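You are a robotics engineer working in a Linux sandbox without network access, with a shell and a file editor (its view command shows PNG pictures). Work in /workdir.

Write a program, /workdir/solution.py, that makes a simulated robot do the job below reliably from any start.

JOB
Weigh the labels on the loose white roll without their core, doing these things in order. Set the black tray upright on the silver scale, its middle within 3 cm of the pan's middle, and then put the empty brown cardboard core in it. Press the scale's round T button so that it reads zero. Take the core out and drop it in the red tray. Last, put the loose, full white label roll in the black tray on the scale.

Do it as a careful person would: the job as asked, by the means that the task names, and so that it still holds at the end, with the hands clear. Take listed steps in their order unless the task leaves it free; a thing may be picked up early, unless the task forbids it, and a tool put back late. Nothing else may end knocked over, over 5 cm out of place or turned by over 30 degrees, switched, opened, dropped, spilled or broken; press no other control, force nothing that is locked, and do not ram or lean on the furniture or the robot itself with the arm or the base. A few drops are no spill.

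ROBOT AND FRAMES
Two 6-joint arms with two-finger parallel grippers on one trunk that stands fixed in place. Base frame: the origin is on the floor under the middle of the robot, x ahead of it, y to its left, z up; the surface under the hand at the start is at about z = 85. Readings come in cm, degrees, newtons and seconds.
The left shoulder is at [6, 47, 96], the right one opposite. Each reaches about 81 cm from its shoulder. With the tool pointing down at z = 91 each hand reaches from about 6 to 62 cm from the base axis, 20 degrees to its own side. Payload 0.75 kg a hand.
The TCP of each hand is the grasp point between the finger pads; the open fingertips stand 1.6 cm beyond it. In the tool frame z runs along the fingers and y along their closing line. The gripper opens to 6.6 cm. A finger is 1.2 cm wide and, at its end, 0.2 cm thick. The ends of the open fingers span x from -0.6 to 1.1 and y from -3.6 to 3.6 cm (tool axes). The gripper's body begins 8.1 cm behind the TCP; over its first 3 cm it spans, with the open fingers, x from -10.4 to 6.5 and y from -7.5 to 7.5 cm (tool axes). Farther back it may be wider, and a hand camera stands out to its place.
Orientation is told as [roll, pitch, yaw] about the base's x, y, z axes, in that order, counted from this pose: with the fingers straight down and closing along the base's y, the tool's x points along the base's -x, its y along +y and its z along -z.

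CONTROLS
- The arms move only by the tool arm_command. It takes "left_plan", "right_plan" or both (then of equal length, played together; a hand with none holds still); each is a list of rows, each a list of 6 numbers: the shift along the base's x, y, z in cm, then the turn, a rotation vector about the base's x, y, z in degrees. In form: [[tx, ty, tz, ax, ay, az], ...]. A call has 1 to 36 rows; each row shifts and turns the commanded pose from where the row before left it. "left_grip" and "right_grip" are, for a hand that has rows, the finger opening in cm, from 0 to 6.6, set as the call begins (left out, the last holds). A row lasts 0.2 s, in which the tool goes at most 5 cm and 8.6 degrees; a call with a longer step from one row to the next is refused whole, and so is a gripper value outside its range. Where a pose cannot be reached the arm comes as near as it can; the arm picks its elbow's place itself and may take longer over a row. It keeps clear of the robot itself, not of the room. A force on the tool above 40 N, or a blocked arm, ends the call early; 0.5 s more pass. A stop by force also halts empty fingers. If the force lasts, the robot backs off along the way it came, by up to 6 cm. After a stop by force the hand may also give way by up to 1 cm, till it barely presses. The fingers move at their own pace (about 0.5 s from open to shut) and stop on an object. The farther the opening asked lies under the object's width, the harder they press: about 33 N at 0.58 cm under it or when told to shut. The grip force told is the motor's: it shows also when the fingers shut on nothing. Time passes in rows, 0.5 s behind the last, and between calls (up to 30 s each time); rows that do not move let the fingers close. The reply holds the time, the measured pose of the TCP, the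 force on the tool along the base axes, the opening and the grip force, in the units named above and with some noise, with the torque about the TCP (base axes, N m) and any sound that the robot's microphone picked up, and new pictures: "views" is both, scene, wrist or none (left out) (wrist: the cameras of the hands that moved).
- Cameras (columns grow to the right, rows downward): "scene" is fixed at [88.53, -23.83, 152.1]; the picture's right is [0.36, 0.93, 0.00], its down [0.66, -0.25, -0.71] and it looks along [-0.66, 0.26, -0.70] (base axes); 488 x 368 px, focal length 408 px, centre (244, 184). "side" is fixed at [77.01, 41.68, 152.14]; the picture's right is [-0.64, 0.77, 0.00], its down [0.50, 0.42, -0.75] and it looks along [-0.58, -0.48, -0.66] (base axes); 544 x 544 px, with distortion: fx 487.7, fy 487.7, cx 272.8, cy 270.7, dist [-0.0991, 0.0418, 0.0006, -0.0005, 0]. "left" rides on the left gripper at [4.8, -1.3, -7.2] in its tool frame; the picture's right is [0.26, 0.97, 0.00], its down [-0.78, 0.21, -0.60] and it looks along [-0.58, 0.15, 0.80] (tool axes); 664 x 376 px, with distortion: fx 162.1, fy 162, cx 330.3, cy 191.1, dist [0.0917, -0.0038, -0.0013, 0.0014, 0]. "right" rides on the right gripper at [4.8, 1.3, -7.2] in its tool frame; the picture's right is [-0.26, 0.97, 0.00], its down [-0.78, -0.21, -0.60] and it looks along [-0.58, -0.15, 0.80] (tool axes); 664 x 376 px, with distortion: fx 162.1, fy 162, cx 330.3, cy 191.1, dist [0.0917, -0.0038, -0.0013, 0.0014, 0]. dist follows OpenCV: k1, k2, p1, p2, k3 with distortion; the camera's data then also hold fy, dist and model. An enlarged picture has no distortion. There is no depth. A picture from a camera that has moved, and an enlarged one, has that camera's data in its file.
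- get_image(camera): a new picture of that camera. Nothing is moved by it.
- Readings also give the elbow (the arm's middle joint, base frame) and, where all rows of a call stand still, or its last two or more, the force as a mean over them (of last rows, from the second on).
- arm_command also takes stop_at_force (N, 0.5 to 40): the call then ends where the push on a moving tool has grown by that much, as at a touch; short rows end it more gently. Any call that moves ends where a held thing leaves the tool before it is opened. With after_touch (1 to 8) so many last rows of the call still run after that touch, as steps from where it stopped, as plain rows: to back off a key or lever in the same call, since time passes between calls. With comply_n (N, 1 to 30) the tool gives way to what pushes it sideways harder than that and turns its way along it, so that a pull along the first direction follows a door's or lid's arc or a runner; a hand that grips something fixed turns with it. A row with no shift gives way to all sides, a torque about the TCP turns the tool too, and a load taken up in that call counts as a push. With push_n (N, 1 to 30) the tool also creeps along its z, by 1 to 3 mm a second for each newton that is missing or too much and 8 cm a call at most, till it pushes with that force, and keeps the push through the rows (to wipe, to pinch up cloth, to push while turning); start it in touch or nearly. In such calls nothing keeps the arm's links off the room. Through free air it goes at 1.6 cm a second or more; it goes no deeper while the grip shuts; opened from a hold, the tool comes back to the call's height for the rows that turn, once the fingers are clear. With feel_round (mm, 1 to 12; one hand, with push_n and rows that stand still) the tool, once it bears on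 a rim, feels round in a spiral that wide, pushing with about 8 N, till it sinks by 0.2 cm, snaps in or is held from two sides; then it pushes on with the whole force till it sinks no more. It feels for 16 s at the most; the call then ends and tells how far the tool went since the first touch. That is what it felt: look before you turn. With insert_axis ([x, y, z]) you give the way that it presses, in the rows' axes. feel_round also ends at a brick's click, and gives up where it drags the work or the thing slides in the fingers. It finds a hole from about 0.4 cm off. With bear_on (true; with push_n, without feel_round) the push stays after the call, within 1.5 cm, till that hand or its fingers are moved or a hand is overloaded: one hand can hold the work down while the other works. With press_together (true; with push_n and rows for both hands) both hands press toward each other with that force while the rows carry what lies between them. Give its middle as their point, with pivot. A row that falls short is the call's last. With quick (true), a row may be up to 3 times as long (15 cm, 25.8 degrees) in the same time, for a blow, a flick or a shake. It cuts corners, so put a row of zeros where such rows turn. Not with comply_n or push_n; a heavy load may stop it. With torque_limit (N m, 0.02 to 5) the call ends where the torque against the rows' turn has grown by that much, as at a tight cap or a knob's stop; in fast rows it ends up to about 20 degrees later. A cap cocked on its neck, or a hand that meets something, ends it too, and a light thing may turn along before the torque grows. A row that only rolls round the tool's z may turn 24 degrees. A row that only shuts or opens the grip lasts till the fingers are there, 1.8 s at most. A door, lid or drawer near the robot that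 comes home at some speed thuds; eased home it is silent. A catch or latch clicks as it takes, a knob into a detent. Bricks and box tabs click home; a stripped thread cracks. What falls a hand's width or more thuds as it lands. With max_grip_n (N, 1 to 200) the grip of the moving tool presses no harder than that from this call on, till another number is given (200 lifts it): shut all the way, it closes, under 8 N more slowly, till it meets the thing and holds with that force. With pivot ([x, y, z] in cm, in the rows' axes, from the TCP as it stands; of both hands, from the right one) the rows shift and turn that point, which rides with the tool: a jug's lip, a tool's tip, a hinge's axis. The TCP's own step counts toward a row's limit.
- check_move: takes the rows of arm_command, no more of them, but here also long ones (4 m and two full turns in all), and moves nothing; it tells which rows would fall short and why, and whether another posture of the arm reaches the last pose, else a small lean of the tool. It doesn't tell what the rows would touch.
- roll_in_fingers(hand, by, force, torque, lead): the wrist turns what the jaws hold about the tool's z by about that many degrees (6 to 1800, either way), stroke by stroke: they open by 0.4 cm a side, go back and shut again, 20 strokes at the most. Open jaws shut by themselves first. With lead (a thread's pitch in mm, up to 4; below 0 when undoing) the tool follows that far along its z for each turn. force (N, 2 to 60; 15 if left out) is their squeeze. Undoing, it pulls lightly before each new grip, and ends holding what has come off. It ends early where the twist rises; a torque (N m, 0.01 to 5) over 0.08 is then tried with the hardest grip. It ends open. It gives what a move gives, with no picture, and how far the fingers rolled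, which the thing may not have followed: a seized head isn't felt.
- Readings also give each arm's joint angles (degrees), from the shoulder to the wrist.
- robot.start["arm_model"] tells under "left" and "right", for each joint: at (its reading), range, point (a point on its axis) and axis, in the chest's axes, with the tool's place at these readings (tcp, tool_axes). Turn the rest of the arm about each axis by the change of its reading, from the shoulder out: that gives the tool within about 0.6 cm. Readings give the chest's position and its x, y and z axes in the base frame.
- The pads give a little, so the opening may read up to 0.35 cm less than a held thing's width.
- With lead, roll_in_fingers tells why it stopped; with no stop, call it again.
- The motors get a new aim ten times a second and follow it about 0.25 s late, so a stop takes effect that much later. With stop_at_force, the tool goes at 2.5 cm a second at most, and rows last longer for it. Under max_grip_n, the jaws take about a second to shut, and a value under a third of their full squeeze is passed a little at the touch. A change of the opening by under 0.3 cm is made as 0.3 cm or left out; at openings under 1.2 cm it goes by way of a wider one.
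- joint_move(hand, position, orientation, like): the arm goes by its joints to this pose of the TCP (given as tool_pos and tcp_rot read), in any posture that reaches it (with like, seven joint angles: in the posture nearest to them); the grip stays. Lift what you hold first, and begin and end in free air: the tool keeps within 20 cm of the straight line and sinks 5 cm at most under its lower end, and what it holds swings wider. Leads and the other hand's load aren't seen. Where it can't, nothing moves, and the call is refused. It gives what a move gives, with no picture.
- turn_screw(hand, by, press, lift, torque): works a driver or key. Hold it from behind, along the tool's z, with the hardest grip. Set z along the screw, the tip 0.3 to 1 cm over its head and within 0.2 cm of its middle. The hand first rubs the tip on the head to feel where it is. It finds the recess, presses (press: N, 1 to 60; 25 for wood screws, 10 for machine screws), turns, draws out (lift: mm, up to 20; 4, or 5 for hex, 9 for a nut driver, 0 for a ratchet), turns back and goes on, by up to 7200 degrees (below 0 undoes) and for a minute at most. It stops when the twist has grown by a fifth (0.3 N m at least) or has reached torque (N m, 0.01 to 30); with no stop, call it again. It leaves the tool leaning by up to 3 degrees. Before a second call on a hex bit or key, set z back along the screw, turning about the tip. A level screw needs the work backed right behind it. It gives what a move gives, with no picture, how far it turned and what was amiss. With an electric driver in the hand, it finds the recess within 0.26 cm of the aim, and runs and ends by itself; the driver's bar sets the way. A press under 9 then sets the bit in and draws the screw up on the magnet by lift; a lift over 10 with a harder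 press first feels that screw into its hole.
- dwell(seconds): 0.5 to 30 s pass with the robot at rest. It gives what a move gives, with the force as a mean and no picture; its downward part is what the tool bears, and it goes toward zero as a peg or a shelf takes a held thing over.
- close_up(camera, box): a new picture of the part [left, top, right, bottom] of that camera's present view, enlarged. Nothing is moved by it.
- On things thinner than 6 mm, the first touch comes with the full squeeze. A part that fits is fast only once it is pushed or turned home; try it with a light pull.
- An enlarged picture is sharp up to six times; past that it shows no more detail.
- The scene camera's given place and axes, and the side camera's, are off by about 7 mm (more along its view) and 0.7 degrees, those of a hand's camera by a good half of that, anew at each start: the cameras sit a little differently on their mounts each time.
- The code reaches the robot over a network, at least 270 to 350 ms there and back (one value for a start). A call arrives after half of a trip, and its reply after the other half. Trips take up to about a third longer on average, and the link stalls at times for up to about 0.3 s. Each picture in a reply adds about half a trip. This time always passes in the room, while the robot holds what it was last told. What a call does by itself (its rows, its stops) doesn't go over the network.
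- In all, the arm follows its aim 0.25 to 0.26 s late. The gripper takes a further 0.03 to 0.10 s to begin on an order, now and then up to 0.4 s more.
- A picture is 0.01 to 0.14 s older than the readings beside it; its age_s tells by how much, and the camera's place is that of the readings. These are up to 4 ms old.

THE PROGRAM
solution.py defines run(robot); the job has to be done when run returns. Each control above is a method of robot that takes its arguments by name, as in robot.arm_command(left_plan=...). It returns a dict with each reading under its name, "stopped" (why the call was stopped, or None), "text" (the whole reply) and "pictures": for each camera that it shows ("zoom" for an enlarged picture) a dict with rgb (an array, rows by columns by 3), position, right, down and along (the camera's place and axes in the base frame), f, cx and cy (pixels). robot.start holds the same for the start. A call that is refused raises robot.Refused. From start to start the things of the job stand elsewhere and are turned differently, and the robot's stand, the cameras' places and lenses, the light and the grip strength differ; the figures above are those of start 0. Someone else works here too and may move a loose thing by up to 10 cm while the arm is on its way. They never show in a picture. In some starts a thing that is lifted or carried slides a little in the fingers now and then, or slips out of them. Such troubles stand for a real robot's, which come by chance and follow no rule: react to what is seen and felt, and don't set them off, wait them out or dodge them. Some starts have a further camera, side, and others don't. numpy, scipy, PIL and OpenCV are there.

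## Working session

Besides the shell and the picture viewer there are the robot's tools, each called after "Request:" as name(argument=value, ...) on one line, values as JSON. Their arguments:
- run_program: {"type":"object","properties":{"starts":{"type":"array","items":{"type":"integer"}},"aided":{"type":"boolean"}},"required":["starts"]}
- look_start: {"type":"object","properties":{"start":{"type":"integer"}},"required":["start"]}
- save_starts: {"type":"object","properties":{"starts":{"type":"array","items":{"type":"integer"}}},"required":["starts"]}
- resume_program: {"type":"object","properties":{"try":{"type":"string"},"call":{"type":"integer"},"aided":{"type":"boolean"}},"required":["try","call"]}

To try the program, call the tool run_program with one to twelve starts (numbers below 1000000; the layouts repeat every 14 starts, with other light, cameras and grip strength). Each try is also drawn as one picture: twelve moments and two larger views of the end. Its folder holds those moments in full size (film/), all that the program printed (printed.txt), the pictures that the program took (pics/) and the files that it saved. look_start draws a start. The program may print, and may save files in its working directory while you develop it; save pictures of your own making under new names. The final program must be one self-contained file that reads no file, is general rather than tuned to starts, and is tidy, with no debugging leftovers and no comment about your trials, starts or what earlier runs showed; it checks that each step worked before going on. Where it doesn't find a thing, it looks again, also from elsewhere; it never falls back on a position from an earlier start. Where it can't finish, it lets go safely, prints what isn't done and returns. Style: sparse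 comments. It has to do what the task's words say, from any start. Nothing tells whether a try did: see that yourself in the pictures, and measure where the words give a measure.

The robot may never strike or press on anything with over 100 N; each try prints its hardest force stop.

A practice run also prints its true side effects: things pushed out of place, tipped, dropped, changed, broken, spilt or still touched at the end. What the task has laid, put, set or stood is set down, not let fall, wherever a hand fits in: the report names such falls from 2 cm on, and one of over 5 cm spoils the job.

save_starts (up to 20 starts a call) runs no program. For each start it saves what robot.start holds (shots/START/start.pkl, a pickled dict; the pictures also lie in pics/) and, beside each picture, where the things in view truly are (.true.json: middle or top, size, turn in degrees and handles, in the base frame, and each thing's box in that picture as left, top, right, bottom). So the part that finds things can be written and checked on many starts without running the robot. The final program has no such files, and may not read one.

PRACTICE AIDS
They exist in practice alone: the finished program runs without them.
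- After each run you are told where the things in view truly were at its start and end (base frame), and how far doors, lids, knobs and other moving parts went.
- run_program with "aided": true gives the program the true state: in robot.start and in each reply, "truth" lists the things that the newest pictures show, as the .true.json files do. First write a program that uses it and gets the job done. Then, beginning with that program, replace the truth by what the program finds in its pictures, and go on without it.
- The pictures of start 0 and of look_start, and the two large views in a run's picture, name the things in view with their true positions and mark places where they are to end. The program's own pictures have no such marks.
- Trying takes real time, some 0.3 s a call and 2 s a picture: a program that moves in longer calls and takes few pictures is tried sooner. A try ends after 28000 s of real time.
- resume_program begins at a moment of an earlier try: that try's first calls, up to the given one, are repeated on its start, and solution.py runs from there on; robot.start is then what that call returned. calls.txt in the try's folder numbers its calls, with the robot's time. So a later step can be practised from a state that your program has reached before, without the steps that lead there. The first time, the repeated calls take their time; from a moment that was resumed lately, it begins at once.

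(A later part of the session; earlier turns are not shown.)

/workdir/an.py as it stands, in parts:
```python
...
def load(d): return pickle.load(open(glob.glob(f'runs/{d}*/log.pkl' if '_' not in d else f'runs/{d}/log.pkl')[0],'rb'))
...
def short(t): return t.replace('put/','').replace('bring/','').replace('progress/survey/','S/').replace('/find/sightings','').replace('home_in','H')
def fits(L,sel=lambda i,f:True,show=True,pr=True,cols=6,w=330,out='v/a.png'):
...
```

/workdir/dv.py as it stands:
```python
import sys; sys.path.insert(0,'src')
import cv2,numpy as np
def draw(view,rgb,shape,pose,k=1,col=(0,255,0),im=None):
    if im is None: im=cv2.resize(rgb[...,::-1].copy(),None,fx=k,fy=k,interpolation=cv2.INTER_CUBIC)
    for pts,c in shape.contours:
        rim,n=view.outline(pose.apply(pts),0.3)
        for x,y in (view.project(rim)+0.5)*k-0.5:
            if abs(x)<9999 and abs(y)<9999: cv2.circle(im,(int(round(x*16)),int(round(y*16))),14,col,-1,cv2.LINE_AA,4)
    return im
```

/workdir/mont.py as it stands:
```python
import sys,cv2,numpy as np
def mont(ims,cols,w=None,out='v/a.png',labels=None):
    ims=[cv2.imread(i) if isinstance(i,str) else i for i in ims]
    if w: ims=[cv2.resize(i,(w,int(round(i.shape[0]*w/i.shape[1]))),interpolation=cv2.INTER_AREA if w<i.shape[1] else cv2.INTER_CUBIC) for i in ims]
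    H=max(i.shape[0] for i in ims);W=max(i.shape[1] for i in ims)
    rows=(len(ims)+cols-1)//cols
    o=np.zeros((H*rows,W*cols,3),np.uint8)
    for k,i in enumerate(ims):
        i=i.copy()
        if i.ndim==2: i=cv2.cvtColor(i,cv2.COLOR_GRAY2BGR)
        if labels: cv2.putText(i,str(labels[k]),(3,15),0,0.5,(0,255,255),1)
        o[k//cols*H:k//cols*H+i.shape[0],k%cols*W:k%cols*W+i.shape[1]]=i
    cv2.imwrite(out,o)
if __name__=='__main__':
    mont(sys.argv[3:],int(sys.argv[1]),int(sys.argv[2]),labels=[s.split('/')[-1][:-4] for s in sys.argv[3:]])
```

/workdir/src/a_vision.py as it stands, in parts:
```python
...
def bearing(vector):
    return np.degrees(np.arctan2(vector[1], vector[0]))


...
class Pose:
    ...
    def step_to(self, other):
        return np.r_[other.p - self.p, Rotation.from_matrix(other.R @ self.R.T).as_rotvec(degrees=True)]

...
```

Request:
run_program(starts=[10,11,13,14], aided=true)

```text
start 10: the program ran to its end; ended at 422 s after 285 calls; force stops 0; side effects: none; picture: runs/011_start10/film.png
truly, at the start (base frame, cm): weighing tray middle [33.6, 24.7, 86.1], turned 45.0 degrees; parts scale pan top [49.8, 5.0, 86.8], turned -90.0 degrees; empty label core middle [37.7, -12.0, 86.3], turned 8.0 degrees; parts scale tare button middle [39.4, -0.5, 86.9], slid to -0.0 (shut 0.0, open 0.2); reject tray middle [29.0, -9.0, 86.1], turned -90.0 degrees; spare label roll middle [31.5, 5.8, 86.3], turned 122.0 degrees; 1000 microfarad 16 volt radial capacitor middle [29.0, -6.4, 86.0], turned 0.0 degrees; 1000 microfarad 16 volt radial capacitor middle [29.0, -9.0, 86.0], turned 8.0 degrees; 1000 microfarad 16 volt radial capacitor middle [29.0, -11.6, 86.0], turned 16.0 degrees; tester cover middle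 [51.4, -12.8, 92.0], turned to -0.0 degrees (shut 0.0, open 100.0); parts scale middle [48.0, 5.0, 85.9], turned -90.0 degrees; tester start key middle [50.8, -21.5, 90.2], slid to -0.0 (shut 0.0, open 0.2); tester switch middle [50.5, -26.3, 90.8], slid to 0.0 (shut 0.0, open 1.4); printer switch middle [53.3, 21.7, 91.3], slid to 0.0 (shut 0.0, open 1.4); tester dial middle [56.8, -22.5, 90.9], turned to 0.0 degrees (shut 0.0, open 120.0); capacitor tester middle [56.0, -19.0, 90.0], turned -90.0 degrees
truly, at the end (base frame, cm): weighing tray middle [51.4, 4.4, 87.9], turned 37.0 degrees; parts scale pan top [49.8, 5.0, 86.8], turned -90.0 degrees; empty label core middle [27.4, -5.2, 86.8], turned -88.0 degrees; parts scale tare button middle [39.4, -0.5, 86.9], slid to -0.0 (shut 0.0, open 0.2); reject tray middle [29.0, -9.0, 86.1], turned -90.0 degrees; spare label roll middle [52.3, 4.8, 88.5], turned 105.0 degrees; 1000 microfarad 16 volt radial capacitor middle [29.0, -11.6, 86.1], turned 16.0 degrees; 1000 microfarad 16 volt radial capacitor middle [29.0, -9.1, 86.1], turned 8.0 degrees; tester switch middle [50.5, -26.3, 90.8], slid to 0.0 (shut 0.0, open 1.4); 1000 microfarad 16 volt radial capacitor middle [29.1, -7.7, 86.1], turned 6.0 degrees; print key middle [53.1, 28.5, 90.7], slid to -0.0 (shut 0.0, open 0.2); tester start key middle [50.8, -21.5, 90.2], slid to -0.0 (shut 0.0, open 0.2); printer switch middle [53.3, 21.7, 91.3], slid to 0.0 (shut 0.0, open 1.4); tester cover middle [51.4, -12.8, 92.0], turned to -0.0 degrees (shut 0.0, open 100.0); tester dial middle [56.8, -22.5, 90.9], turned to 0.0 degrees (shut 0.0, open 120.0); label printer middle [56.1, 25.0, 87.7], turned -90.0 degrees
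truly, parts that move: parts scale tare button slides from 0 (shut) to 2 (open) mm: -0 at the start, -0 to 2 on the way, -0 at the end; tester cover turns from 0 (shut) to 100 (open) degrees: -0 at the start, -0 to -0 on the way, -0 at the end; tester start key slides from 0 (shut) to 2 (open) mm: -0 at the start, -0 to -0 on the way, -0 at the end; tester switch slides from 0 (shut) to 14 (open) mm: 0 at the start, 0 to 0 on the way, 0 at the end; printer switch slides from 0 (shut) to 14 (open) mm: 0 at the start, 0 to 0 on the way, 0 at the end; tester dial turns from 0 (shut) to 120 (open) degrees: 0 at the start, 0 to 0 on the way, 0 at the end; print key slides from 0 (shut) to 2 (open) mm: -0 at the start, -0 to -0 on the way, -0 at the end; printer lid turns from 0 (shut) to 100 (open) degrees: -0 at the start, -0 to -0 on the way, -0 at the end
Next: set the black tray on the scale
  plan black tray left az -46 lean 21 twist -4 wall [-5.38 -0.01] off [0. 0. 0.] t 7.0
  FORCED DROP black tray scale 1.4 t 46.7
Trouble: forced drop
Next: set the black tray on the scale
  plan black tray left az -46 lean 21 twist -4 wall [-5.38 -0.01] off [ 0.74 -0.76 -0.27] t 52.8
Next: put the core in the black tray
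  plan core left az -45 lean 42 twist 5 wall [-0.16  0.16] off [ 2.46 -1.46  1.91] t 108.2
  FORCED DROP core black tray 0.0 t 144.7
Trouble: forced drop
Next: put the core in the black tray
  plan core left az -45 lean 28 twist 5 wall [-0.05  0.05] off [ 1.04 -1.2  -0.34] t 150.7
Next: zero the scale
Next: drop the core in the red tray
  plan core left az -45 lean 28 twist -5 wall [-0.05  0.05] off [0.63 0.27 0.19] t 223.4
  FORCED DROP core red tray 0.1 t 258.2
Trouble: forced drop
Next: drop the core in the red tray
  plan core right az 90 lean 21 twist -50 wall [0.   0.01] off [0.63 0.27 0.19] t 264.2
Trouble: the core is not where it was expected
Next: drop the core in the red tray
  plan core left az -90 lean 28 twist 40 wall [-0.    0.07] off [0.63 0.27 0.19] t 290.5
Next: put the label roll in the black tray
  plan label roll left az -45 lean 21 twist 5 wall [ 0.01 -0.01] off [0.63 0.27 0.19] t 343.4
  FORCED DROP label roll black tray -1.2 t 371.1
Trouble: forced drop
Next: put the label roll in the black tray
  plan label roll left az -15 lean 28 twist -25 wall [-0.07  0.02] off [ 0.79 -1.   -0.44] t 377.2
Done: the scale shows the weight of the labels without their core.
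cpu 36 clock 420 calls 285

start 11: the program ran to its end; ended at 873 s after 541 calls; force stops 0; side effects: spare roll tipped; picture: runs/011_start11/film.png
truly, at the start (base frame, cm): weighing tray middle [36.9, 28.1, 86.1], turned 74.0 degrees; parts scale pan top [49.8, 0.0, 86.8], turned -90.0 degrees; empty label core middle [29.7, -22.7, 86.3], turned 80.0 degrees; parts scale tare button middle [39.4, -5.5, 86.9], slid to -0.0 (shut 0.0, open 0.2); reject tray middle [29.0, -14.0, 86.1], turned -90.0 degrees; spare label roll middle [26.5, 9.3, 86.3], turned 119.0 degrees; 1000 microfarad 16 volt radial capacitor middle [29.0, -14.0, 86.0], turned 8.0 degrees; 1000 microfarad 16 volt radial capacitor middle [29.0, -16.6, 86.0], turned 16.0 degrees; 1000 microfarad 16 volt radial capacitor middle [29.0, -11.4, 86.0], turned 0.0 degrees; tester cover middle [51.4, -17.8, 92.0], turned to -0.0 degrees (shut 0.0, open 100.0); tester start key middle [50.8, -26.5, 90.2], slid to -0.0 (shut 0.0, open 0.2); tester switch middle [50.5, -31.3, 90.8], slid to 0.0 (shut 0.0, open 1.4); parts scale middle [48.0, 0.0, 85.9], turned -90.0 degrees; tester dial middle [56.8, -27.5, 90.9], turned to 0.0 degrees (shut 0.0, open 120.0); capacitor tester middle [56.0, -24.0, 90.0], turned -90.0 degrees; printer switch middle [53.3, 16.7, 91.3], slid to 0.0 (shut 0.0, open 1.4)
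truly, at the end (base frame, cm): weighing tray middle [50.3, -0.6, 87.9], turned 41.0 degrees; parts scale pan top [49.8, 0.0, 86.8], turned -90.0 degrees; empty label core middle [25.9, -13.2, 86.7], turned 144.0 degrees; parts scale tare button middle [39.4, -5.5, 86.9], slid to -0.0 (shut 0.0, open 0.2); reject tray middle [28.2, -13.9, 86.1], turned -90.0 degrees; spare label roll middle [42.3, 1.9, 89.1], turned 46.0 degrees; 1000 microfarad 16 volt radial capacitor middle [28.2, -16.4, 86.1], turned 16.0 degrees; 1000 microfarad 16 volt radial capacitor middle [28.4, -14.0, 86.0], turned 9.0 degrees; 1000 microfarad 16 volt radial capacitor middle [28.3, -11.0, 86.0], turned 2.0 degrees; tester switch middle [50.5, -31.3, 90.8], slid to 0.0 (shut 0.0, open 1.4); tester start key middle [50.8, -26.5, 90.2], slid to -0.0 (shut 0.0, open 0.2); print key middle [53.1, 23.5, 90.7], slid to -0.0 (shut 0.0, open 0.2); tester cover middle [51.4, -17.8, 92.0], turned to -0.0 degrees (shut 0.0, open 100.0); tester dial middle [56.8, -27.5, 90.9], turned to 0.0 degrees (shut 0.0, open 120.0); printer switch middle [53.3, 16.7, 91.3], slid to 0.0 (shut 0.0, open 1.4); capacitor tester middle [56.0, -24.0, 90.0], turned -90.0 degrees
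truly, parts that move: parts scale tare button slides from 0 (shut) to 2 (open) mm: -0 at the start, -0 to 2 on the way, -0 at the end; tester cover turns from 0 (shut) to 100 (open) degrees: -0 at the start, -0 to -0 on the way, -0 at the end; tester start key slides from 0 (shut) to 2 (open) mm: -0 at the start, -0 to -0 on the way, -0 at the end; tester switch slides from 0 (shut) to 14 (open) mm: 0 at the start, 0 to 0 on the way, 0 at the end; tester dial turns from 0 (shut) to 120 (open) degrees: 0 at the start, 0 to 0 on the way, 0 at the end; printer switch slides from 0 (shut) to 14 (open) mm: 0 at the start, 0 to 0 on the way, 0 at the end; print key slides from 0 (shut) to 2 (open) mm: -0 at the start, -0 to -0 on the way, -0 at the end; printer lid turns from 0 (shut) to 100 (open) degrees: -0 at the start, -0 to -0 on the way, -0 at the end
Next: set the black tray on the scale
  plan black tray left az -17 lean 21 twist -3 wall [ 5.38 -0.01] off [0. 0. 0.] t 6.8
  FORCED DROP black tray scale 2.6 t 40.5
Trouble: forced drop
Next: set the black tray on the scale
  plan black tray left az -15 lean 28 twist -15 wall [5.38 0.07] off [-0.47 -1.15 -0.22] t 45.7
Trouble: the left hand did not get where it was sent
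Next: set the black tray on the scale
  plan black tray left az -12 lean 28 twist -38 wall [-5.38  0.07] off [-0.47 -1.15 -0.22] t 112.8
Next: put the core in the black tray
  plan core right az 60 lean 28 twist -20 wall [-0.03 -0.06] off [-0.47 -1.15 -0.22] t 172.3
  FORCED DROP core black tray -0.3 t 204.9
Trouble: forced drop
Next: put the core in the black tray
  plan core right az 60 lean 28 twist -20 wall [-0.03 -0.06] off [-0.56 -0.54 -0.35] t 211.2
Trouble: the core has been moved
Next: put the core in the black tray
  plan core right az 15 lean 28 twist 25 wall [-0.07 -0.02] off [-0.56 -0.54 -0.35] t 235.5
Next: zero the scale
Next: drop the core in the red tray
  plan core right az 30 lean 35 twist 20 wall [-0.13 -0.07] off [-0.31 -0.91  0.06] t 307.0
  FORCED DROP core red tray 0.7 t 340.5
Trouble: forced drop
Next: drop the core in the red tray
  plan core right az 60 lean 21 twist -20 wall [0.   0.01] off [-0.43 -0.63 -0.44] t 346.3
Next: put the label roll in the black tray
  plan label roll left az -45 lean 28 twist -5 wall [-0.05  0.05] off [-0.43 -0.63 -0.44] t 388.1
  FORCED DROP label roll black tray -0.3 t 419.8
Trouble: forced drop
Next: drop the core in the red tray
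  plan core right az 90 lean 21 twist -50 wall [0.   0.01] off [-0.81 -1.22 -0.07] t 425.8
Trouble: the core is not where it was expected
Next: put the label roll in the black tray
  plan label roll left az -30 lean 28 twist -20 wall [-0.06  0.03] off [-0.81 -1.22 -0.07] t 452.7
Trouble: the label roll is not where it was expected
Next: put the label roll in the black tray
  plan label roll left az -45 lean 28 twist -5 wall [-0.05  0.05] off [-0.81 -1.22 -0.07] t 509.9
Trouble: the label roll is not where it was expected
Trouble: the label roll was not found
Trouble: the label roll was not found
Trouble: the label roll was not found
Trouble: the label roll was not found
Trouble: the label roll was not found
Trouble: the label roll was not found
Trouble: the label roll was not found
Not done: put the label roll in the black tray
cpu 148 clock 872 calls 541

start 13: the program ran to its end; ended at 227 s after 159 calls; force stops 0; side effects: none; picture: runs/011_start13/film.png
truly, at the start (base frame, cm): weighing tray middle [40.7, 30.8, 86.1], turned -137.0 degrees; parts scale pan top [54.8, 5.0, 86.8], turned -90.0 degrees; empty label core middle [47.0, -22.5, 86.3], turned 136.0 degrees; parts scale tare button middle [44.4, -0.5, 86.9], slid to -0.0 (shut 0.0, open 0.2); reject tray middle [34.0, -9.0, 86.1], turned -90.0 degrees; spare label roll middle [39.5, 18.0, 86.3], turned -173.0 degrees; 1000 microfarad 16 volt radial capacitor middle [34.0, -6.4, 86.0], turned 0.0 degrees; 1000 microfarad 16 volt radial capacitor middle [34.0, -9.0, 86.0], turned 8.0 degrees; 1000 microfarad 16 volt radial capacitor middle [34.0, -11.6, 86.0], turned 16.0 degrees; tester cover middle [56.4, -12.8, 92.0], turned to -0.0 degrees (shut 0.0, open 100.0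); parts scale middle [53.0, 5.0, 85.9], turned -90.0 degrees; tester start key middle [55.8, -21.5, 90.2], slid to -0.0 (shut 0.0, open 0.2); tester switch middle [55.5, -26.3, 90.8], slid to 0.0 (shut 0.0, open 1.4); printer switch middle [58.3, 21.7, 91.3], slid to 0.0 (shut 0.0, open 1.4); print key middle [58.1, 28.5, 90.7], slid to -0.0 (shut 0.0, open 0.2); tester dial middle [61.8, -22.5, 90.9], turned to 0.0 degrees (shut 0.0, open 120.0)
truly, at the end (base frame, cm): weighing tray middle [40.4, 5.9, 87.6], turned -138.0 degrees; parts scale pan top [54.8, 5.0, 86.8], turned -90.0 degrees; empty label core middle [47.0, -22.5, 86.3], turned 136.0 degrees; parts scale tare button middle [44.4, -0.5, 86.9], slid to -0.0 (shut 0.0, open 0.2); reject tray middle [34.0, -9.0, 86.1], turned -90.0 degrees; spare label roll middle [39.5, 18.0, 86.3], turned -173.0 degrees; 1000 microfarad 16 volt radial capacitor middle [34.0, -11.6, 86.0], turned 16.0 degrees; 1000 microfarad 16 volt radial capacitor middle [34.0, -9.0, 86.0], turned 8.0 degrees; 1000 microfarad 16 volt radial capacitor middle [34.0, -6.4, 86.0], turned 0.0 degrees; tester switch middle [55.5, -26.3, 90.8], slid to 0.0 (shut 0.0, open 1.4); print key middle [58.1, 28.5, 90.7], slid to -0.0 (shut 0.0, open 0.2); tester start key middle [55.8, -21.5, 90.2], slid to -0.0 (shut 0.0, open 0.2); printer switch middle [58.3, 21.7, 91.3], slid to 0.0 (shut 0.0, open 1.4); tester cover middle [56.4, -12.8, 92.0], turned to -0.0 degrees (shut 0.0, open 100.0); label printer middle [61.1, 25.0, 87.7], turned -90.0 degrees; tester dial middle [61.8, -22.5, 90.9], turned to 0.0 degrees (shut 0.0, open 120.0)
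truly, parts that move: parts scale tare button slides from 0 (shut) to 2 (open) mm: -0 at the start, -0 to -0 on the way, -0 at the end; tester cover turns from 0 (shut) to 100 (open) degrees: -0 at the start, -0 to -0 on the way, -0 at the end; tester start key slides from 0 (shut) to 2 (open) mm: -0 at the start, -0 to -0 on the way, -0 at the end; tester switch slides from 0 (shut) to 14 (open) mm: 0 at the start, 0 to 0 on the way, 0 at the end; printer switch slides from 0 (shut) to 14 (open) mm: 0 at the start, 0 to 0 on the way, 0 at the end; print key slides from 0 (shut) to 2 (open) mm: -0 at the start, -0 to -0 on the way, -0 at the end; tester dial turns from 0 (shut) to 120 (open) degrees: 0 at the start, 0 to 0 on the way, 0 at the end; printer lid turns from 0 (shut) to 100 (open) degrees: -0 at the start, -0 to -0 on the way, -0 at the end
Next: set the black tray on the scale
  plan black tray left az -47 lean 28 twist -3 wall [-5.38  0.07] off [0. 0. 0.] t 7.3
  FORCED DROP black tray scale 1.2 t 47.8
Trouble: forced drop
Next: set the black tray on the scale
  plan black tray left az -48 lean 28 twist -2 wall [-5.38  0.07] off [-1.11 -0.2   0.33] t 53.7
Trouble: the left hand did not get where it was sent
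Trouble: the left hand did not get where it was sent
Trouble: the left hand did not get where it was sent
Trouble: the left hand did not get where it was sent
Trouble: the left hand did not get where it was sent
Next: set the black tray on the scale
  plan black tray left az -48 lean 28 twist -2 wall [-5.38  0.07] off [-1.11 -0.2   0.33] t 105.4
Trouble: the left hand did not get where it was sent
Trouble: the left hand did not get where it was sent
Trouble: the left hand did not get where it was sent
Trouble: the left hand did not get where it was sent
Trouble: the left hand did not get where it was sent
Trouble: the left hand did not get where it was sent
Trouble: the left hand did not get where it was sent
Trouble: the left hand did not get where it was sent
Trouble: the left hand did not get where it was sent
Trouble: the left hand did not get where it was sent
Trouble: the left hand did not get where it was sent
Next: set the black tray on the scale
  plan black tray left az -48 lean 28 twist -2 wall [-5.38  0.07] off [-1.11 -0.2   0.33] t 193.7
Trouble: the left hand did not get where it was sent
Trouble: the left hand did not get where it was sent
Trouble: the left hand did not get where it was sent
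Not done: set the black tray on the scale; put the core in the black tray; zero the scale; drop the core in the red tray; put the label roll in the black tray
cpu 12 clock 227 calls 159

start 14: the program ran to its end; ended at 485 s after 334 calls; force stops 0; side effects: none; picture: runs/011_start14/film.png
truly, at the start (base frame, cm): weighing tray middle [38.4, 23.0, 86.1], turned -135.0 degrees; parts scale pan top [54.8, 0.0, 86.8], turned -90.0 degrees; empty label core middle [42.1, -27.3, 86.3], turned 161.0 degrees; parts scale tare button middle [44.4, -5.5, 86.9], slid to -0.0 (shut 0.0, open 0.2); reject tray middle [34.0, -14.0, 86.1], turned -90.0 degrees; spare label roll middle [30.7, 1.0, 86.3], turned -9.0 degrees; 1000 microfarad 16 volt radial capacitor middle [34.0, -16.6, 86.0], turned 16.0 degrees; 1000 microfarad 16 volt radial capacitor middle [34.0, -14.0, 86.0], turned 8.0 degrees; 1000 microfarad 16 volt radial capacitor middle [34.0, -11.4, 86.0], turned 0.0 degrees; tester cover middle [56.4, -17.8, 92.0], turned to -0.0 degrees (shut 0.0, open 100.0); tester start key middle [55.8, -26.5, 90.2], slid to -0.0 (shut 0.0, open 0.2); tester switch middle [55.5, -31.3, 90.8], slid to 0.0 (shut 0.0, open 1.4); parts scale middle [53.0, 0.0, 85.9], turned -90.0 degrees; printer switch middle [58.3, 16.7, 91.3], slid to 0.0 (shut 0.0, open 1.4); tester dial middle [61.8, -27.5, 90.9], turned to 0.0 degrees (shut 0.0, open 120.0); capacitor tester middle [61.0, -24.0, 90.0], turned -90.0 degrees
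truly, at the end (base frame, cm): weighing tray middle [55.2, -0.6, 87.9], turned -125.0 degrees; parts scale pan top [54.8, 0.0, 86.8], turned -90.0 degrees; empty label core middle [31.7, -10.5, 86.8], turned 180.0 degrees; parts scale tare button middle [44.4, -5.5, 86.9], slid to -0.0 (shut 0.0, open 0.2); reject tray middle [34.0, -14.0, 86.1], turned -90.0 degrees; spare label roll middle [56.7, -1.5, 89.4], turned -4.0 degrees; 1000 microfarad 16 volt radial capacitor middle [34.0, -16.6, 86.0], turned 16.0 degrees; 1000 microfarad 16 volt radial capacitor middle [34.0, -14.0, 86.0], turned 8.0 degrees; 1000 microfarad 16 volt radial capacitor middle [34.1, -11.4, 86.0], turned 0.0 degrees; tester switch middle [55.5, -31.3, 90.8], slid to 0.0 (shut 0.0, open 1.4); tester start key middle [55.8, -26.5, 90.2], slid to -0.0 (shut 0.0, open 0.2); tester cover middle [56.4, -17.8, 92.0], turned to -0.0 degrees (shut 0.0, open 100.0); print key middle [58.1, 23.5, 90.7], slid to -0.0 (shut 0.0, open 0.2); tester dial middle [61.8, -27.5, 90.9], turned to 0.0 degrees (shut 0.0, open 120.0); printer switch middle [58.3, 16.7, 91.3], slid to 0.0 (shut 0.0, open 1.4); capacitor tester middle [61.0, -24.0, 90.0], turned -90.0 degrees
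truly, parts that move: parts scale tare button slides from 0 (shut) to 2 (open) mm: -0 at the start, -0 to 2 on the way, -0 at the end; tester cover turns from 0 (shut) to 100 (open) degrees: -0 at the start, -0 to -0 on the way, -0 at the end; tester start key slides from 0 (shut) to 2 (open) mm: -0 at the start, -0 to -0 on the way, -0 at the end; tester switch slides from 0 (shut) to 14 (open) mm: 0 at the start, 0 to 0 on the way, 0 at the end; printer switch slides from 0 (shut) to 14 (open) mm: 0 at the start, 0 to 0 on the way, 0 at the end; tester dial turns from 0 (shut) to 120 (open) degrees: 0 at the start, 0 to 0 on the way, 0 at the end; print key slides from 0 (shut) to 2 (open) mm: -0 at the start, -0 to -0 on the way, -0 at the end; printer lid turns from 0 (shut) to 100 (open) degrees: -0 at the start, -0 to -0 on the way, -0 at the end
Next: set the black tray on the scale
  plan black tray left az -45 lean 35 twist 5 wall [5.38 0.15] off [0. 0. 0.] t 6.6
  FORCED DROP black tray scale 1.6 t 46.3
Trouble: forced drop
Next: set the black tray on the scale
  plan black tray left az -37 lean 35 twist -13 wall [-5.38  0.15] off [-0.43 -0.6  -0.14] t 52.0
Trouble: the left hand did not get where it was sent
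Next: set the black tray on the scale
  plan black tray left az -42 lean 35 twist -8 wall [-5.38  0.15] off [-0.43 -0.6  -0.14] t 77.0
Trouble: the left hand did not get where it was sent
Next: set the black tray on the scale
  plan black tray left az -42 lean 35 twist -8 wall [-5.38  0.15] off [-0.43 -0.6  -0.14] t 101.5
Trouble: the left hand did not get where it was sent
Trouble: the left hand did not get where it was sent
Trouble: the left hand did not get where it was sent
Trouble: the left hand did not get where it was sent
Trouble: the left hand did not get where it was sent
Trouble: the left hand did not get where it was sent
Next: set the black tray on the scale
  plan black tray right az 48 lean 35 twist 2 wall [-0.15  3.88] off [-0.43 -0.6  -0.14] t 151.0
Next: put the core in the black tray
  plan core right az 45 lean 35 twist 5 wall [-0.1 -0.1] off [ 0.45 -1.41  0.69] t 194.0
  FORCED DROP core scale -0.1 t 228.1
Trouble: forced drop
Next: put the core in the black tray
  plan core left az -45 lean 42 twist 5 wall [-0.16  0.16] off [ 1.   -0.76 -0.03] t 234.2
Next: zero the scale
Next: drop the core in the red tray
  plan core left az -45 lean 42 twist -5 wall [-0.16  0.16] off [ 0.07 -1.22 -0.27] t 306.9
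  FORCED DROP core red tray 0.6 t 340.6
Trouble: forced drop
Next: drop the core in the red tray
  plan core right az 60 lean 21 twist -20 wall [0.   0.01] off [ 0.02 -0.94  0.29] t 346.9
Next: put the label roll in the black tray
  plan label roll left az -45 lean 42 twist 5 wall [-0.16  0.16] off [ 0.02 -0.94  0.29] t 390.4
  FORCED DROP label roll black tray -0.8 t 422.6
Trouble: forced drop
Next: put the label roll in the black tray
  plan label roll left az -30 lean 35 twist -10 wall [-0.13  0.07] off [-0.52 -1.41  0.12] t 428.9
Trouble: the left hand did not get where it was sent
Done: the scale shows the weight of the labels without their core.
cpu 34 clock 479 calls 334
```

```bash
cd /workdir && python3 - <<'EOF'
from an import *
L=load('011_start13')
def c2(L,t0,t1,h,n):
  for i,f in enumerate(L):
    if f['kind']=='moved' and t0<f['clock']<t1:
        g=Pose(*f['goal']); b=Pose(*f['b']); r=L[i-1]
        print(i,'t%.0f'%f['clock'],short(f['tag'])[-22:],'goal',g.p.round(1),'tilt %.0f az %.0f'%(g.tilt,bearing(g.R[:,2])),'err',g.step_to(b).round(1),'J',np.array(r[h+'_joint angles']).round(0),np.array(r[h+'_force']).round(0),r['T'][n]['centre'],r['T'][n]['tilt'])
c2(L,53,92,'left','weighing tray')
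print(L[[i for i,f in enumerate(L) if f['kind']=='moved' and f['clock']>75][0]-1]['text'][:400])
fits(L,lambda i,f:48<f['clock']<80 and f['shape']=='black tray' and f['share']>0.45,cols=4,w=440)
EOF
```

```text
103 t54 withdraw/park goal [ 24.  33. 104.] tilt 5 az -20 err [-0.  -0.   0.2  0.2 -0.7 -0.1] J [ 40. -28.   0. 121.  -2.  83.  20.] [ 7. -8.  4.] [40.4, 5.9, 87.6] 13
174 t66 pick/H goal [ 32.6   6.3 100.8] tilt 28 az -48 err [-0.2  0.2 -0.1  0.3  0.7  0.2] J [59.  8.  0. 94. -6. 51. 13.] [-8. 14. -2.] [40.4, 5.9, 87.6] 13
204 t72 pick/H/settle goal [41.8 -3.9 93. ] tilt 41 az 48 err [ -2.3   2.3   1.9  -1.2   3.2 -22.2] J [ 67.  62.   0.  16. -38. 102.  70.] [-5. 15. -0.] [40.4, 5.9, 87.6] 13
206 t73 pick/H/settle goal [41.8 -3.9 93. ] tilt 41 az 48 err [ -2.3   2.3   1.9  -1.2   3.3 -21.7] J [ 67.  63.   0.  15. -38. 103.  70.] [-4. 11. -0.] [40.4, 5.9, 87.6] 13
208 t74 pick/H/settle goal [41.8 -3.9 93. ] tilt 41 az 48 err [ -2.4   2.4   1.5  -0.7   3.6 -21.7] J [ 67.  63.   0.  15. -38. 103.  70.] [ 2. -5.  2.] [40.4, 5.9, 87.6] 13
210 t75 pick/H/settle goal [41.8 -3.9 93. ] tilt 41 az 48 err [ -2.4   2.4   1.8  -1.2   3.2 -21.2] J [ 67.  64.   0.  13. -38. 103.  70.] [-2.  6.  2.] [40.4, 5.9, 87.6] 13
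212 t76 pick/H/settle goal [41.8 -3.9 93. ] tilt 41 az 48 err [ -2.4   2.4   1.7  -1.2   3.2 -21.1] J [ 67.  64.   0.  13. -38. 104.  70.] [-1.  6.  2.] [40.4, 5.9, 87.6] 13
214 t77 withdraw/park/settle goal [39.4 -1.5 97.8] tilt 37 az 28 err [-0.   0.1 -2.8  0.1  0.1  0.2] J [ 67.  64.   0.  12. -38. 104.  70.] [-1.  3.  2.] [40.4, 5.9, 87.6] 13
216 t79 withdraw/park/settle goal [39.4 -1.5 97.8] tilt 37 az 28 err [-0.1  0.3 -2.8  0.9  0.4  0.1] J [ 67.  64.   0.  12. -39. 105.  69.] [ 0. -0. -2.] [40.4, 5.9, 87.6] 13
218 t80 withdraw/park/settle goal [39.4 -1.5 97.8] tilt 37 az 28 err [-0.2  0.5 -3.4  2.3  1.  -0. ] J [ 67.  64.   0.  13. -39. 105.  69.] [-2.  5. -2.] [40.4, 5.9, 87.6] 13
220 t82 withdraw/park/settle goal [39.4 -1.5 97.8] tilt 37 az 28 err [-0.2  0.6 -3.8  2.9  1.  -0.1] J [ 67.  64.   0.  14. -39. 105.  69.] [-1. -0. -7.] [40.4, 5.9, 87.6] 13
222 t83 withdraw/park/settle goal [39.4 -1.5 97.8] tilt 37 az 28 err [-0.2  0.6 -3.5  2.7  1.2 -0.3] J [ 67.  64.   0.  14. -39. 105.  69.] [-0.  2. -4.] [40.4, 5.9, 87.6] 13
224 t84 withdraw/park/settle goal [39.2 -0.9 97.3] tilt 38 az 32 err [-0.2  0.2 -2.5  0.3  0.2  0.5] J [ 67.  64.   0.  13. -39. 106.  68.] [-2.  6.  3.] [40.4, 5.9, 87.6] 13
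226 t85 withdraw/park/settle goal [39.2 -0.9 97.3] tilt 38 az 32 err [-0.2  0.2 -3.1  0.7  0.5  0.4] J [ 67.  65.   0.  12. -39. 106.  68.] [-0.  2.  3.] [40.4, 5.9, 87.6] 13
228 t86 withdraw/park/settle goal [39.2 -0.9 97.3] tilt 38 az 32 err [-0.3  0.5 -4.6  3.1  1.4  0.2] J [ 67.  65.   0.  14. -39. 106.  68.] [ 2. -5.  1.] [40.4, 5.9, 87.6] 13
230 t88 withdraw/park/settle goal [39.2 -0.9 97.3] tilt 38 az 32 err [-0.3  0.5 -3.7  2.7  1.  -0.2] J [ 67.  65.   0.  13. -39. 107.  67.] [ 0.  1. -6.] [40.4, 5.9, 87.6] 13
232 t89 withdraw/park/settle goal [39.2 -0.9 97.3] tilt 38 az 32 err [-0.3  0.5 -3.   2.1  1.  -0.2] J [ 67.  64.   0.  15. -39. 106.  67.] [  4. -10.  -4.] [40.4, 5.9, 87.6] 13
234 t90 withdraw/park/settle goal [38.8 -0.4 97.3] tilt 38 az 34 err [-0.   0.1 -2.7  0.3  0.2 -0.2] J [ 67.  63.   0.  15. -39. 107.  67.] [-1.  2. -1.] [40.4, 5.9, 87.6] 13
236 t92 withdraw/park/settle goal [38.8 -0.4 97.3] tilt 38 az 34 err [-0.2  0.5 -4.5  2.9  1.1  0. ] J [ 67.  64.   0.  17. -39. 106.  67.] [  4. -11.   1.] [40.4, 5.9, 87.6] 13
clock: 75.1
left_tool_pos: [39.42, -1.56, 94.78]
left_tcp_rot: [11.8, -35.8, 8.2]
left_force: [-2.3, 6.4, 2.0]
left_torque: [-0.35, -0.08, -0.23]
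left_finger_gap: 3.01
left_gripper_force: 0.1
left_joint angles: [67.3, 63.9, 0.0, 13.0, -38.5, 103.4, 70.1]
left_elbow: [17.4, 19.71, 103.79]
left hand out of reach, approached as far as the arm can: row 1 (row 1: the arm is stretched; short by 0.7 cm a
111 t54 S/match zoom black tray 0.52 [ 0.01 -0.88 -1.5 ] tilt 0
112 t54 S/match/best_of zoom black tray 0.50 [ 0.21 -0.86 -1.5 ] tilt 3
113 t54 S/match/best_of zoom black tray 0.59 [ 0.83 -0.36 -1.5 ] tilt 9
114 t54 S/match/best_of zoom black tray 0.59 [ 0.82 -0.36 -1.5 ] tilt 9
115 t54 S/match/best_of zoom black tray 0.72 [ 0.25 -0.83 -1.5 ] tilt 10
116 t54 S/match/best_of zoom black tray 0.76 [ 0.13 -0.95 -1.5 ] tilt 10
117 t54 S/match/best_of zoom black tray 0.51 [ 0.39 -0.65 -1.5 ] tilt 5
118 t54 S/match/best_of zoom black tray 0.49 [ 0.36 -0.69 -1.5 ] tilt 5
119 t54 S/match/best_of zoom black tray 0.48 [ 0.29 -0.78 -1.5 ] tilt 4
122 t54 S/match/best_of zoom black tray 0.48 [ 16.11 -23.24  -1.49] tilt 17
126 t54 S/match/best_of zoom black tray 0.45 [ 15.44 -23.15  -1.5 ] tilt 14
128 t54 S/match/best_of zoom black tray 0.54 [ 16.19 -24.16  -1.5 ] tilt 19
129 t54 S/match/best_of zoom black tray 0.45 [ 16.16 -23.23  -1.49] tilt 19
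131 t54 S/match zoom black tray 0.45 [4.08 2.35 0.3 ] tilt 0
133 t54 S/match/best_of zoom black tray 0.50 [4.4  2.79 0.3 ] tilt 12
134 t54 S/match/best_of zoom black tray 0.51 [4.57 2.94 0.3 ] tilt 14
135 t54 S/match/best_of zoom black tray 0.56 [3.94 2.33 0.3 ] tilt 11
136 t54 S/match/best_of zoom black tray 0.59 [3.52 1.99 0.3 ] tilt 5
137 t54 S/match/best_of zoom black tray 0.50 [3.42 2.03 0.3 ] tilt 11
138 t54 S/match/best_of zoom black tray 0.65 [3.4  1.94 0.31] tilt 8
139 t54 S/match/best_of zoom black tray 0.56 [3.94 2.33 0.3 ] tilt 11
141 t54 S/match zoom black tray 0.50 [ 0.77  0.27 -1.5 ] tilt 0
142 t54 S/match/best_of zoom black tray 0.73 [ 0.75  0.43 -1.51] tilt 10
143 t54 S/match/best_of zoom black tray 0.80 [ 0.66  0.52 -1.51] tilt 12
144 t54 S/match/best_of zoom black tray 0.80 [ 0.66  0.52 -1.51] tilt 12
145 t54 S/match/best_of zoom black tray 0.80 [ 0.66  0.52 -1.51] tilt 12
146 t54 S/match/best_of zoom black tray 0.80 [ 0.66  0.52 -1.51] tilt 12
147 t54 S/match/best_of zoom black tray 0.65 [ 0.88  0.55 -1.5 ] tilt 8
148 t54 S/match/best_of zoom black tray 0.66 [ 0.89  0.56 -1.49] tilt 8
149 t54 S/match/best_of zoom black tray 0.80 [ 0.66  0.52 -1.51] tilt 12
157 t54 S/match/best_of zoom black tray 0.56 [ 18.   -18.45  -1.5 ] tilt 26
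159 t54 S/match/best_of zoom black tray 0.46 [ 18.07 -18.37  -1.5 ] tilt 20
179 t67 pick/H/spot/match/best_of left black tray 0.45 [ 0.3  -0.35  0.29] tilt 18
185 t67 pick/H/spot/match left black tray 0.57 [ 0.62 -2.68 -1.55] tilt 15
186 t67 pick/H/spot/match/best_of left black tray 0.55 [ 0.22 -2.35 -0.78] tilt 17
187 t67 pick/H/spot/match/best_of left black tray 0.54 [ 0.58 -2.65 -1.43] tilt 16
188 t67 pick/H/spot/match/best_of left black tray 0.62 [ 0.27 -2.64 -1.14] tilt 17
189 t67 pick/H/spot/match/best_of left black tray 0.54 [ 0.29 -2.42 -0.9 ] tilt 17
192 t67 pick/H/spot/match/best_of left black tray 0.55 [ 0.31 -2.43 -0.92] tilt 17
193 t67 pick/H/spot/match/best_of left black tray 0.55 [ 0.34 -2.46 -0.98] tilt 17
199 t67 pick/H/spot/match/best_of left black tray 0.49 [ 4.34 -0.71 -1.56] tilt 22
200 t67 pick/H/spot/match/best_of left black tray 0.54 [ 3.96 -0.67 -1.23] tilt 21
201 t67 pick/H/spot/match/best_of left black tray 0.51 [ 3.91 -0.66 -1.2 ] tilt 20
202 t67 pick/H/spot/match/best_of left black tray 0.50 [ 4.01 -0.66 -1.28] tilt 19
```

View /workdir/v/a.png

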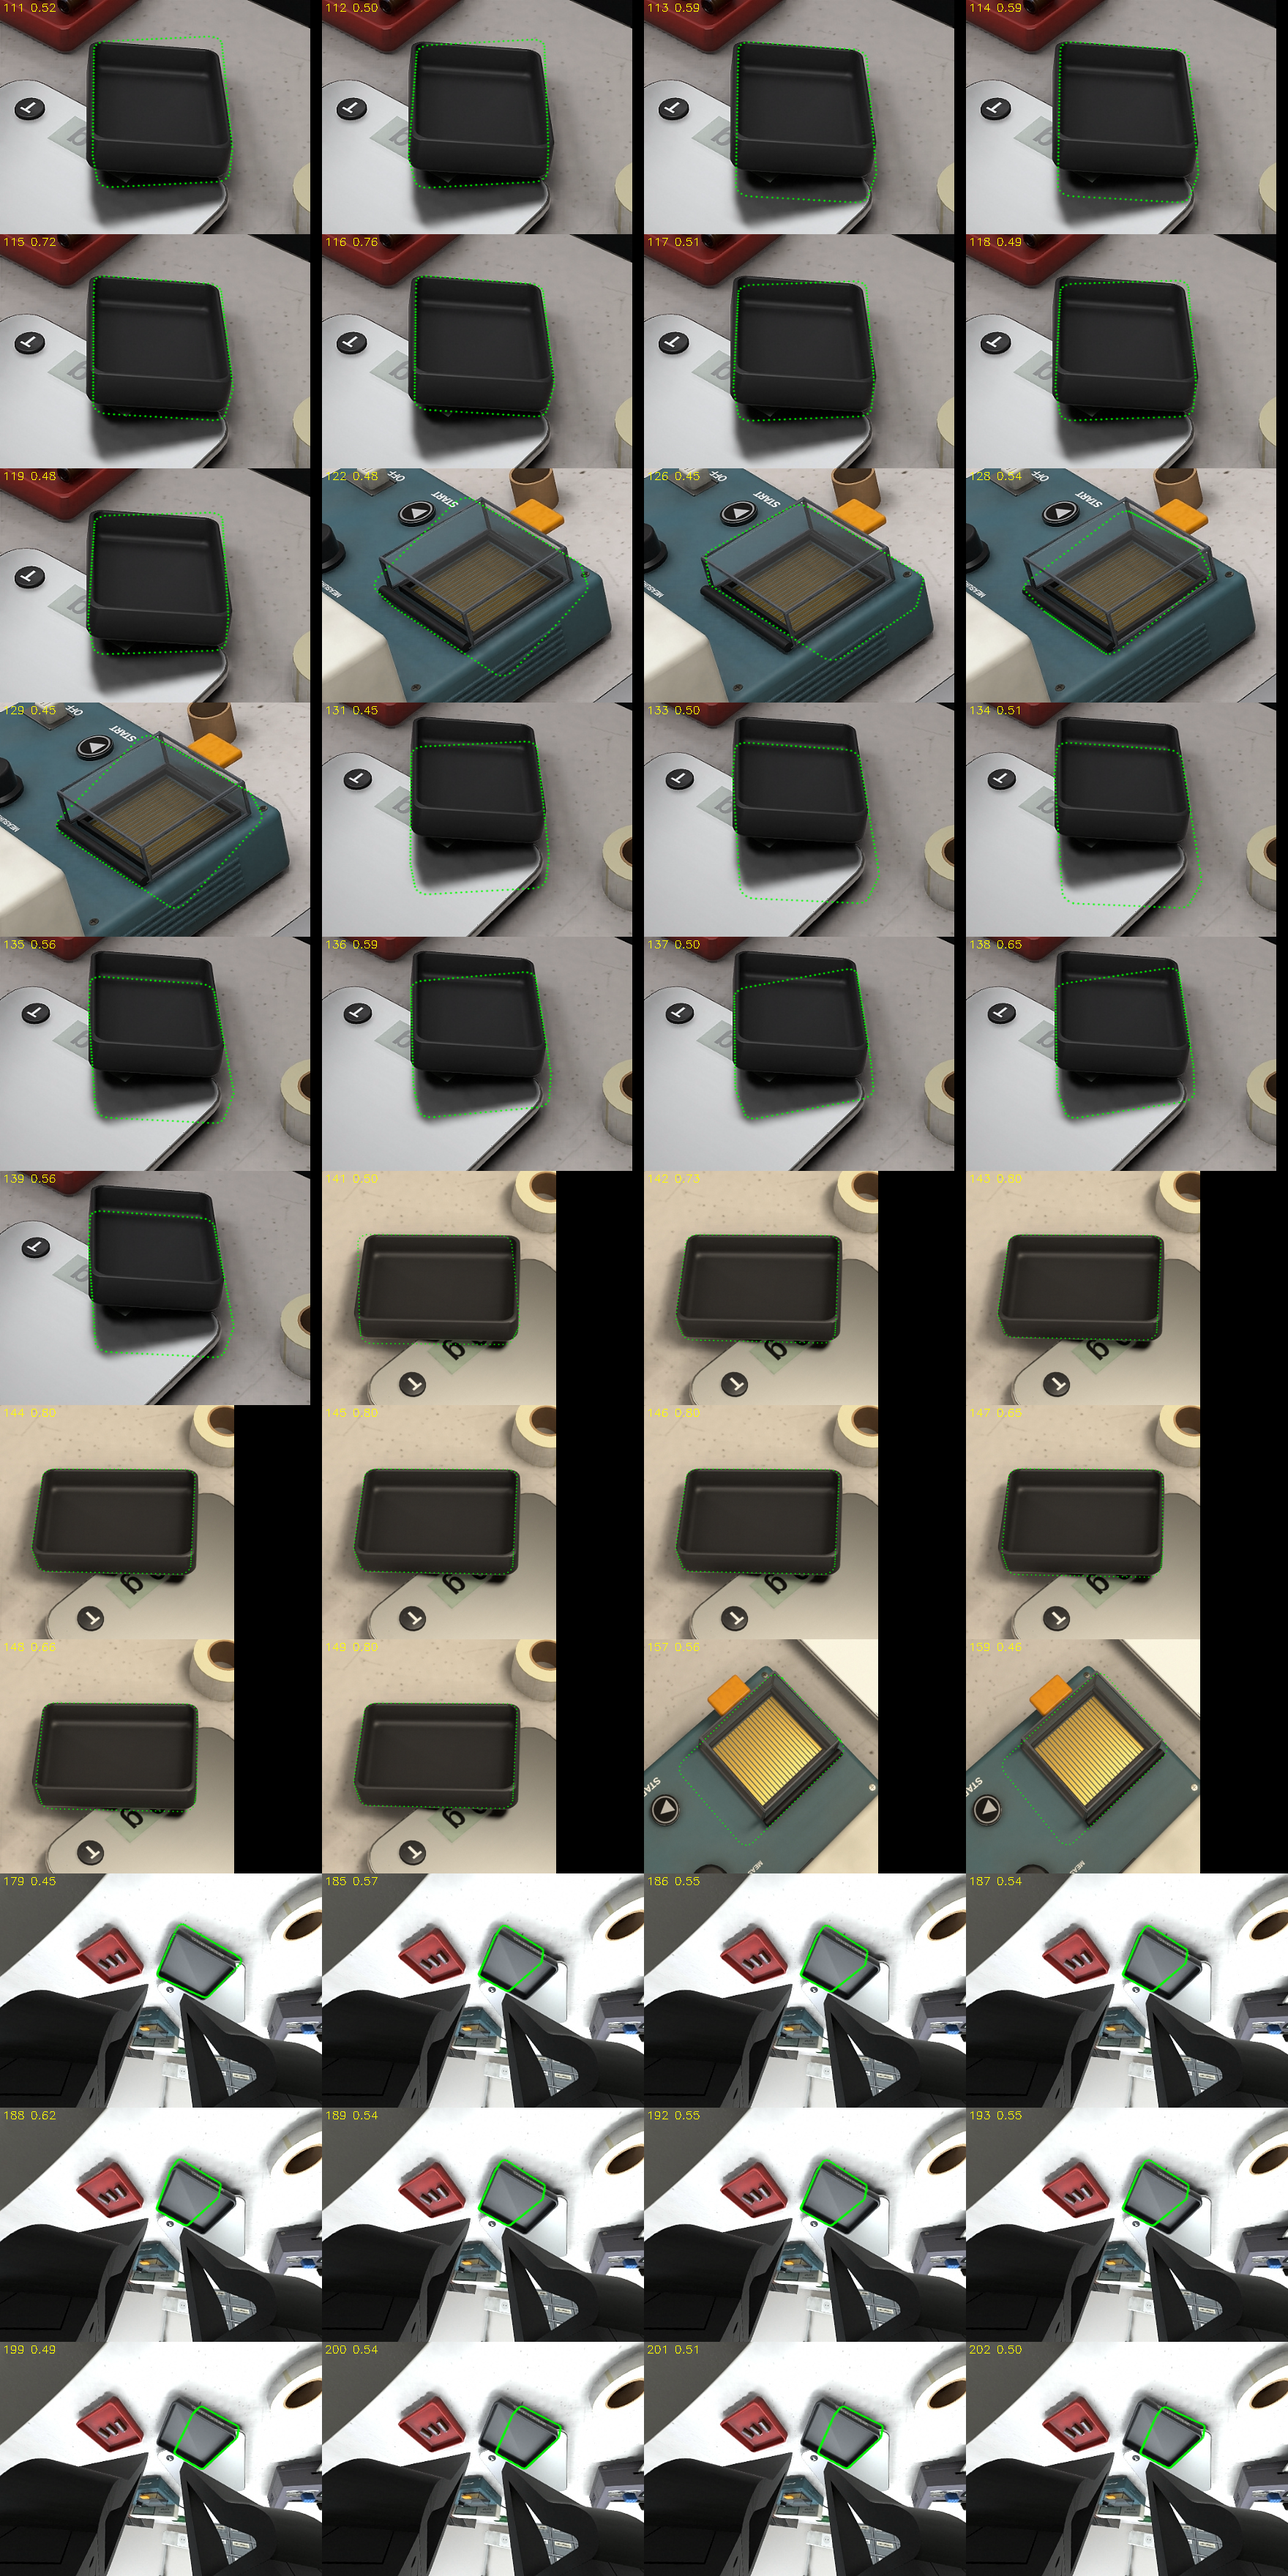

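```bash
cd /workdir && cat >> an.py <<'EOF'
def best(L,shape,t0,t1,near=1e9):
    b={}
    for i,f in enumerate(L):
        if f['kind']=='fit' and f['shape']==shape and t0<f['clock']<t1 and f['T'] and np.linalg.norm(f['pose'][0]-f['T']['centre'])<near:
            if f['pic'] not in b or f['share']>L[b[f['pic']]]['share']: b[f['pic']]=i
    return sorted(b.values())
def multi(items,cols=4,w=400,pr=True):
    """items: (L, indices)"""
    M=[]
    for L,ix in items:
        for i in ix:
            f=dict(L[i]); M.append((L,i))
    ims=[]
    for L,i in M:
        fits(L,lambda j,f:j==i,pr=pr,cols=1,w=w,out='v/_t.png'); ims.append(cv2.imread('v/_t.png'))
    h=max(m.shape[0] for m in ims); ims=[cv2.copyMakeBorder(m,0,h-m.shape[0],0,0,0) for m in ims]
    ims+=[0*ims[0]]*(-len(ims)%cols)
    cv2.imwrite('v/a.png',np.vstack([np.hstack(ims[k:k+cols]) for k in range(0,len(ims),cols)]))
EOF
python3 - <<'EOF'
from an import *
A=load('011_start11');B=load('011_start14');C=load('011_start10')
multi([(A,best(A,'label roll',424,530,5)[:7]),(A,best(A,'core',424,450,5)[:4]),(B,best(B,'label roll',425,480,5)[:9])],cols=5,w=340)
EOF
```

```text
952 t426 S/match zoom label roll 0.68 [-0.23  1.76 -2.2 ] tilt 0
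984 t426 S/match zoom label roll 0.74 [-1.   -0.48 -2.19] tilt 0
1060 t453 S/find/unmoved scene label roll 0.14 [ 2.04 -1.48 -1.  ] tilt 0
1062 t453 S/find/unmoved side label roll 0.00 [ 1.4  -2.68 -1.  ] tilt 0
1068 t453 S/match/best_of zoom label roll 0.57 [ 2.23 -0.57 -1.  ] tilt 23
1110 t453 S/match/best_of zoom label roll 0.34 [ 3.31  3.53 -1.  ] tilt 10
1159 t468 pick/H/spot/match/best_of left label roll 0.58 [-1.87  1.32 -0.03] tilt 28
985 t426 S/find/unmoved scene core 0.39 [ 0.7   1.12 -0.05] tilt 0
986 t426 S/find/unmoved side core 0.33 [ 0.6   1.1  -0.05] tilt 0
889 t429 S/match zoom label roll 0.75 [-1.53  1.52 -2.19] tilt 0
977 t443 pick/H/spot/match left label roll 0.78 [ 0.08 -0.42  0.4 ] tilt 3
990 t447 pick/H/spot/match left label roll 0.86 [-0.04 -0.4   0.25] tilt 2
994 t449 pick/H/spot/match left label roll 0.91 [-0.06 -0.46  0.19] tilt 2
996 t449 pick/H/moved/find/unmoved scene label roll 0.77 [-1.62  1.46 -2.2 ] tilt 0
998 t451 pick/H/spot/match left label roll 0.90 [-0.07 -0.45  0.19] tilt 2
1004 t455 pick/spot/match left label roll 0.97 [-0.15 -0.49  0.14] tilt 1
1053 t479 S/match/best_of zoom label roll 0.99 [-0.73  0.87 -0.95] tilt 25
```

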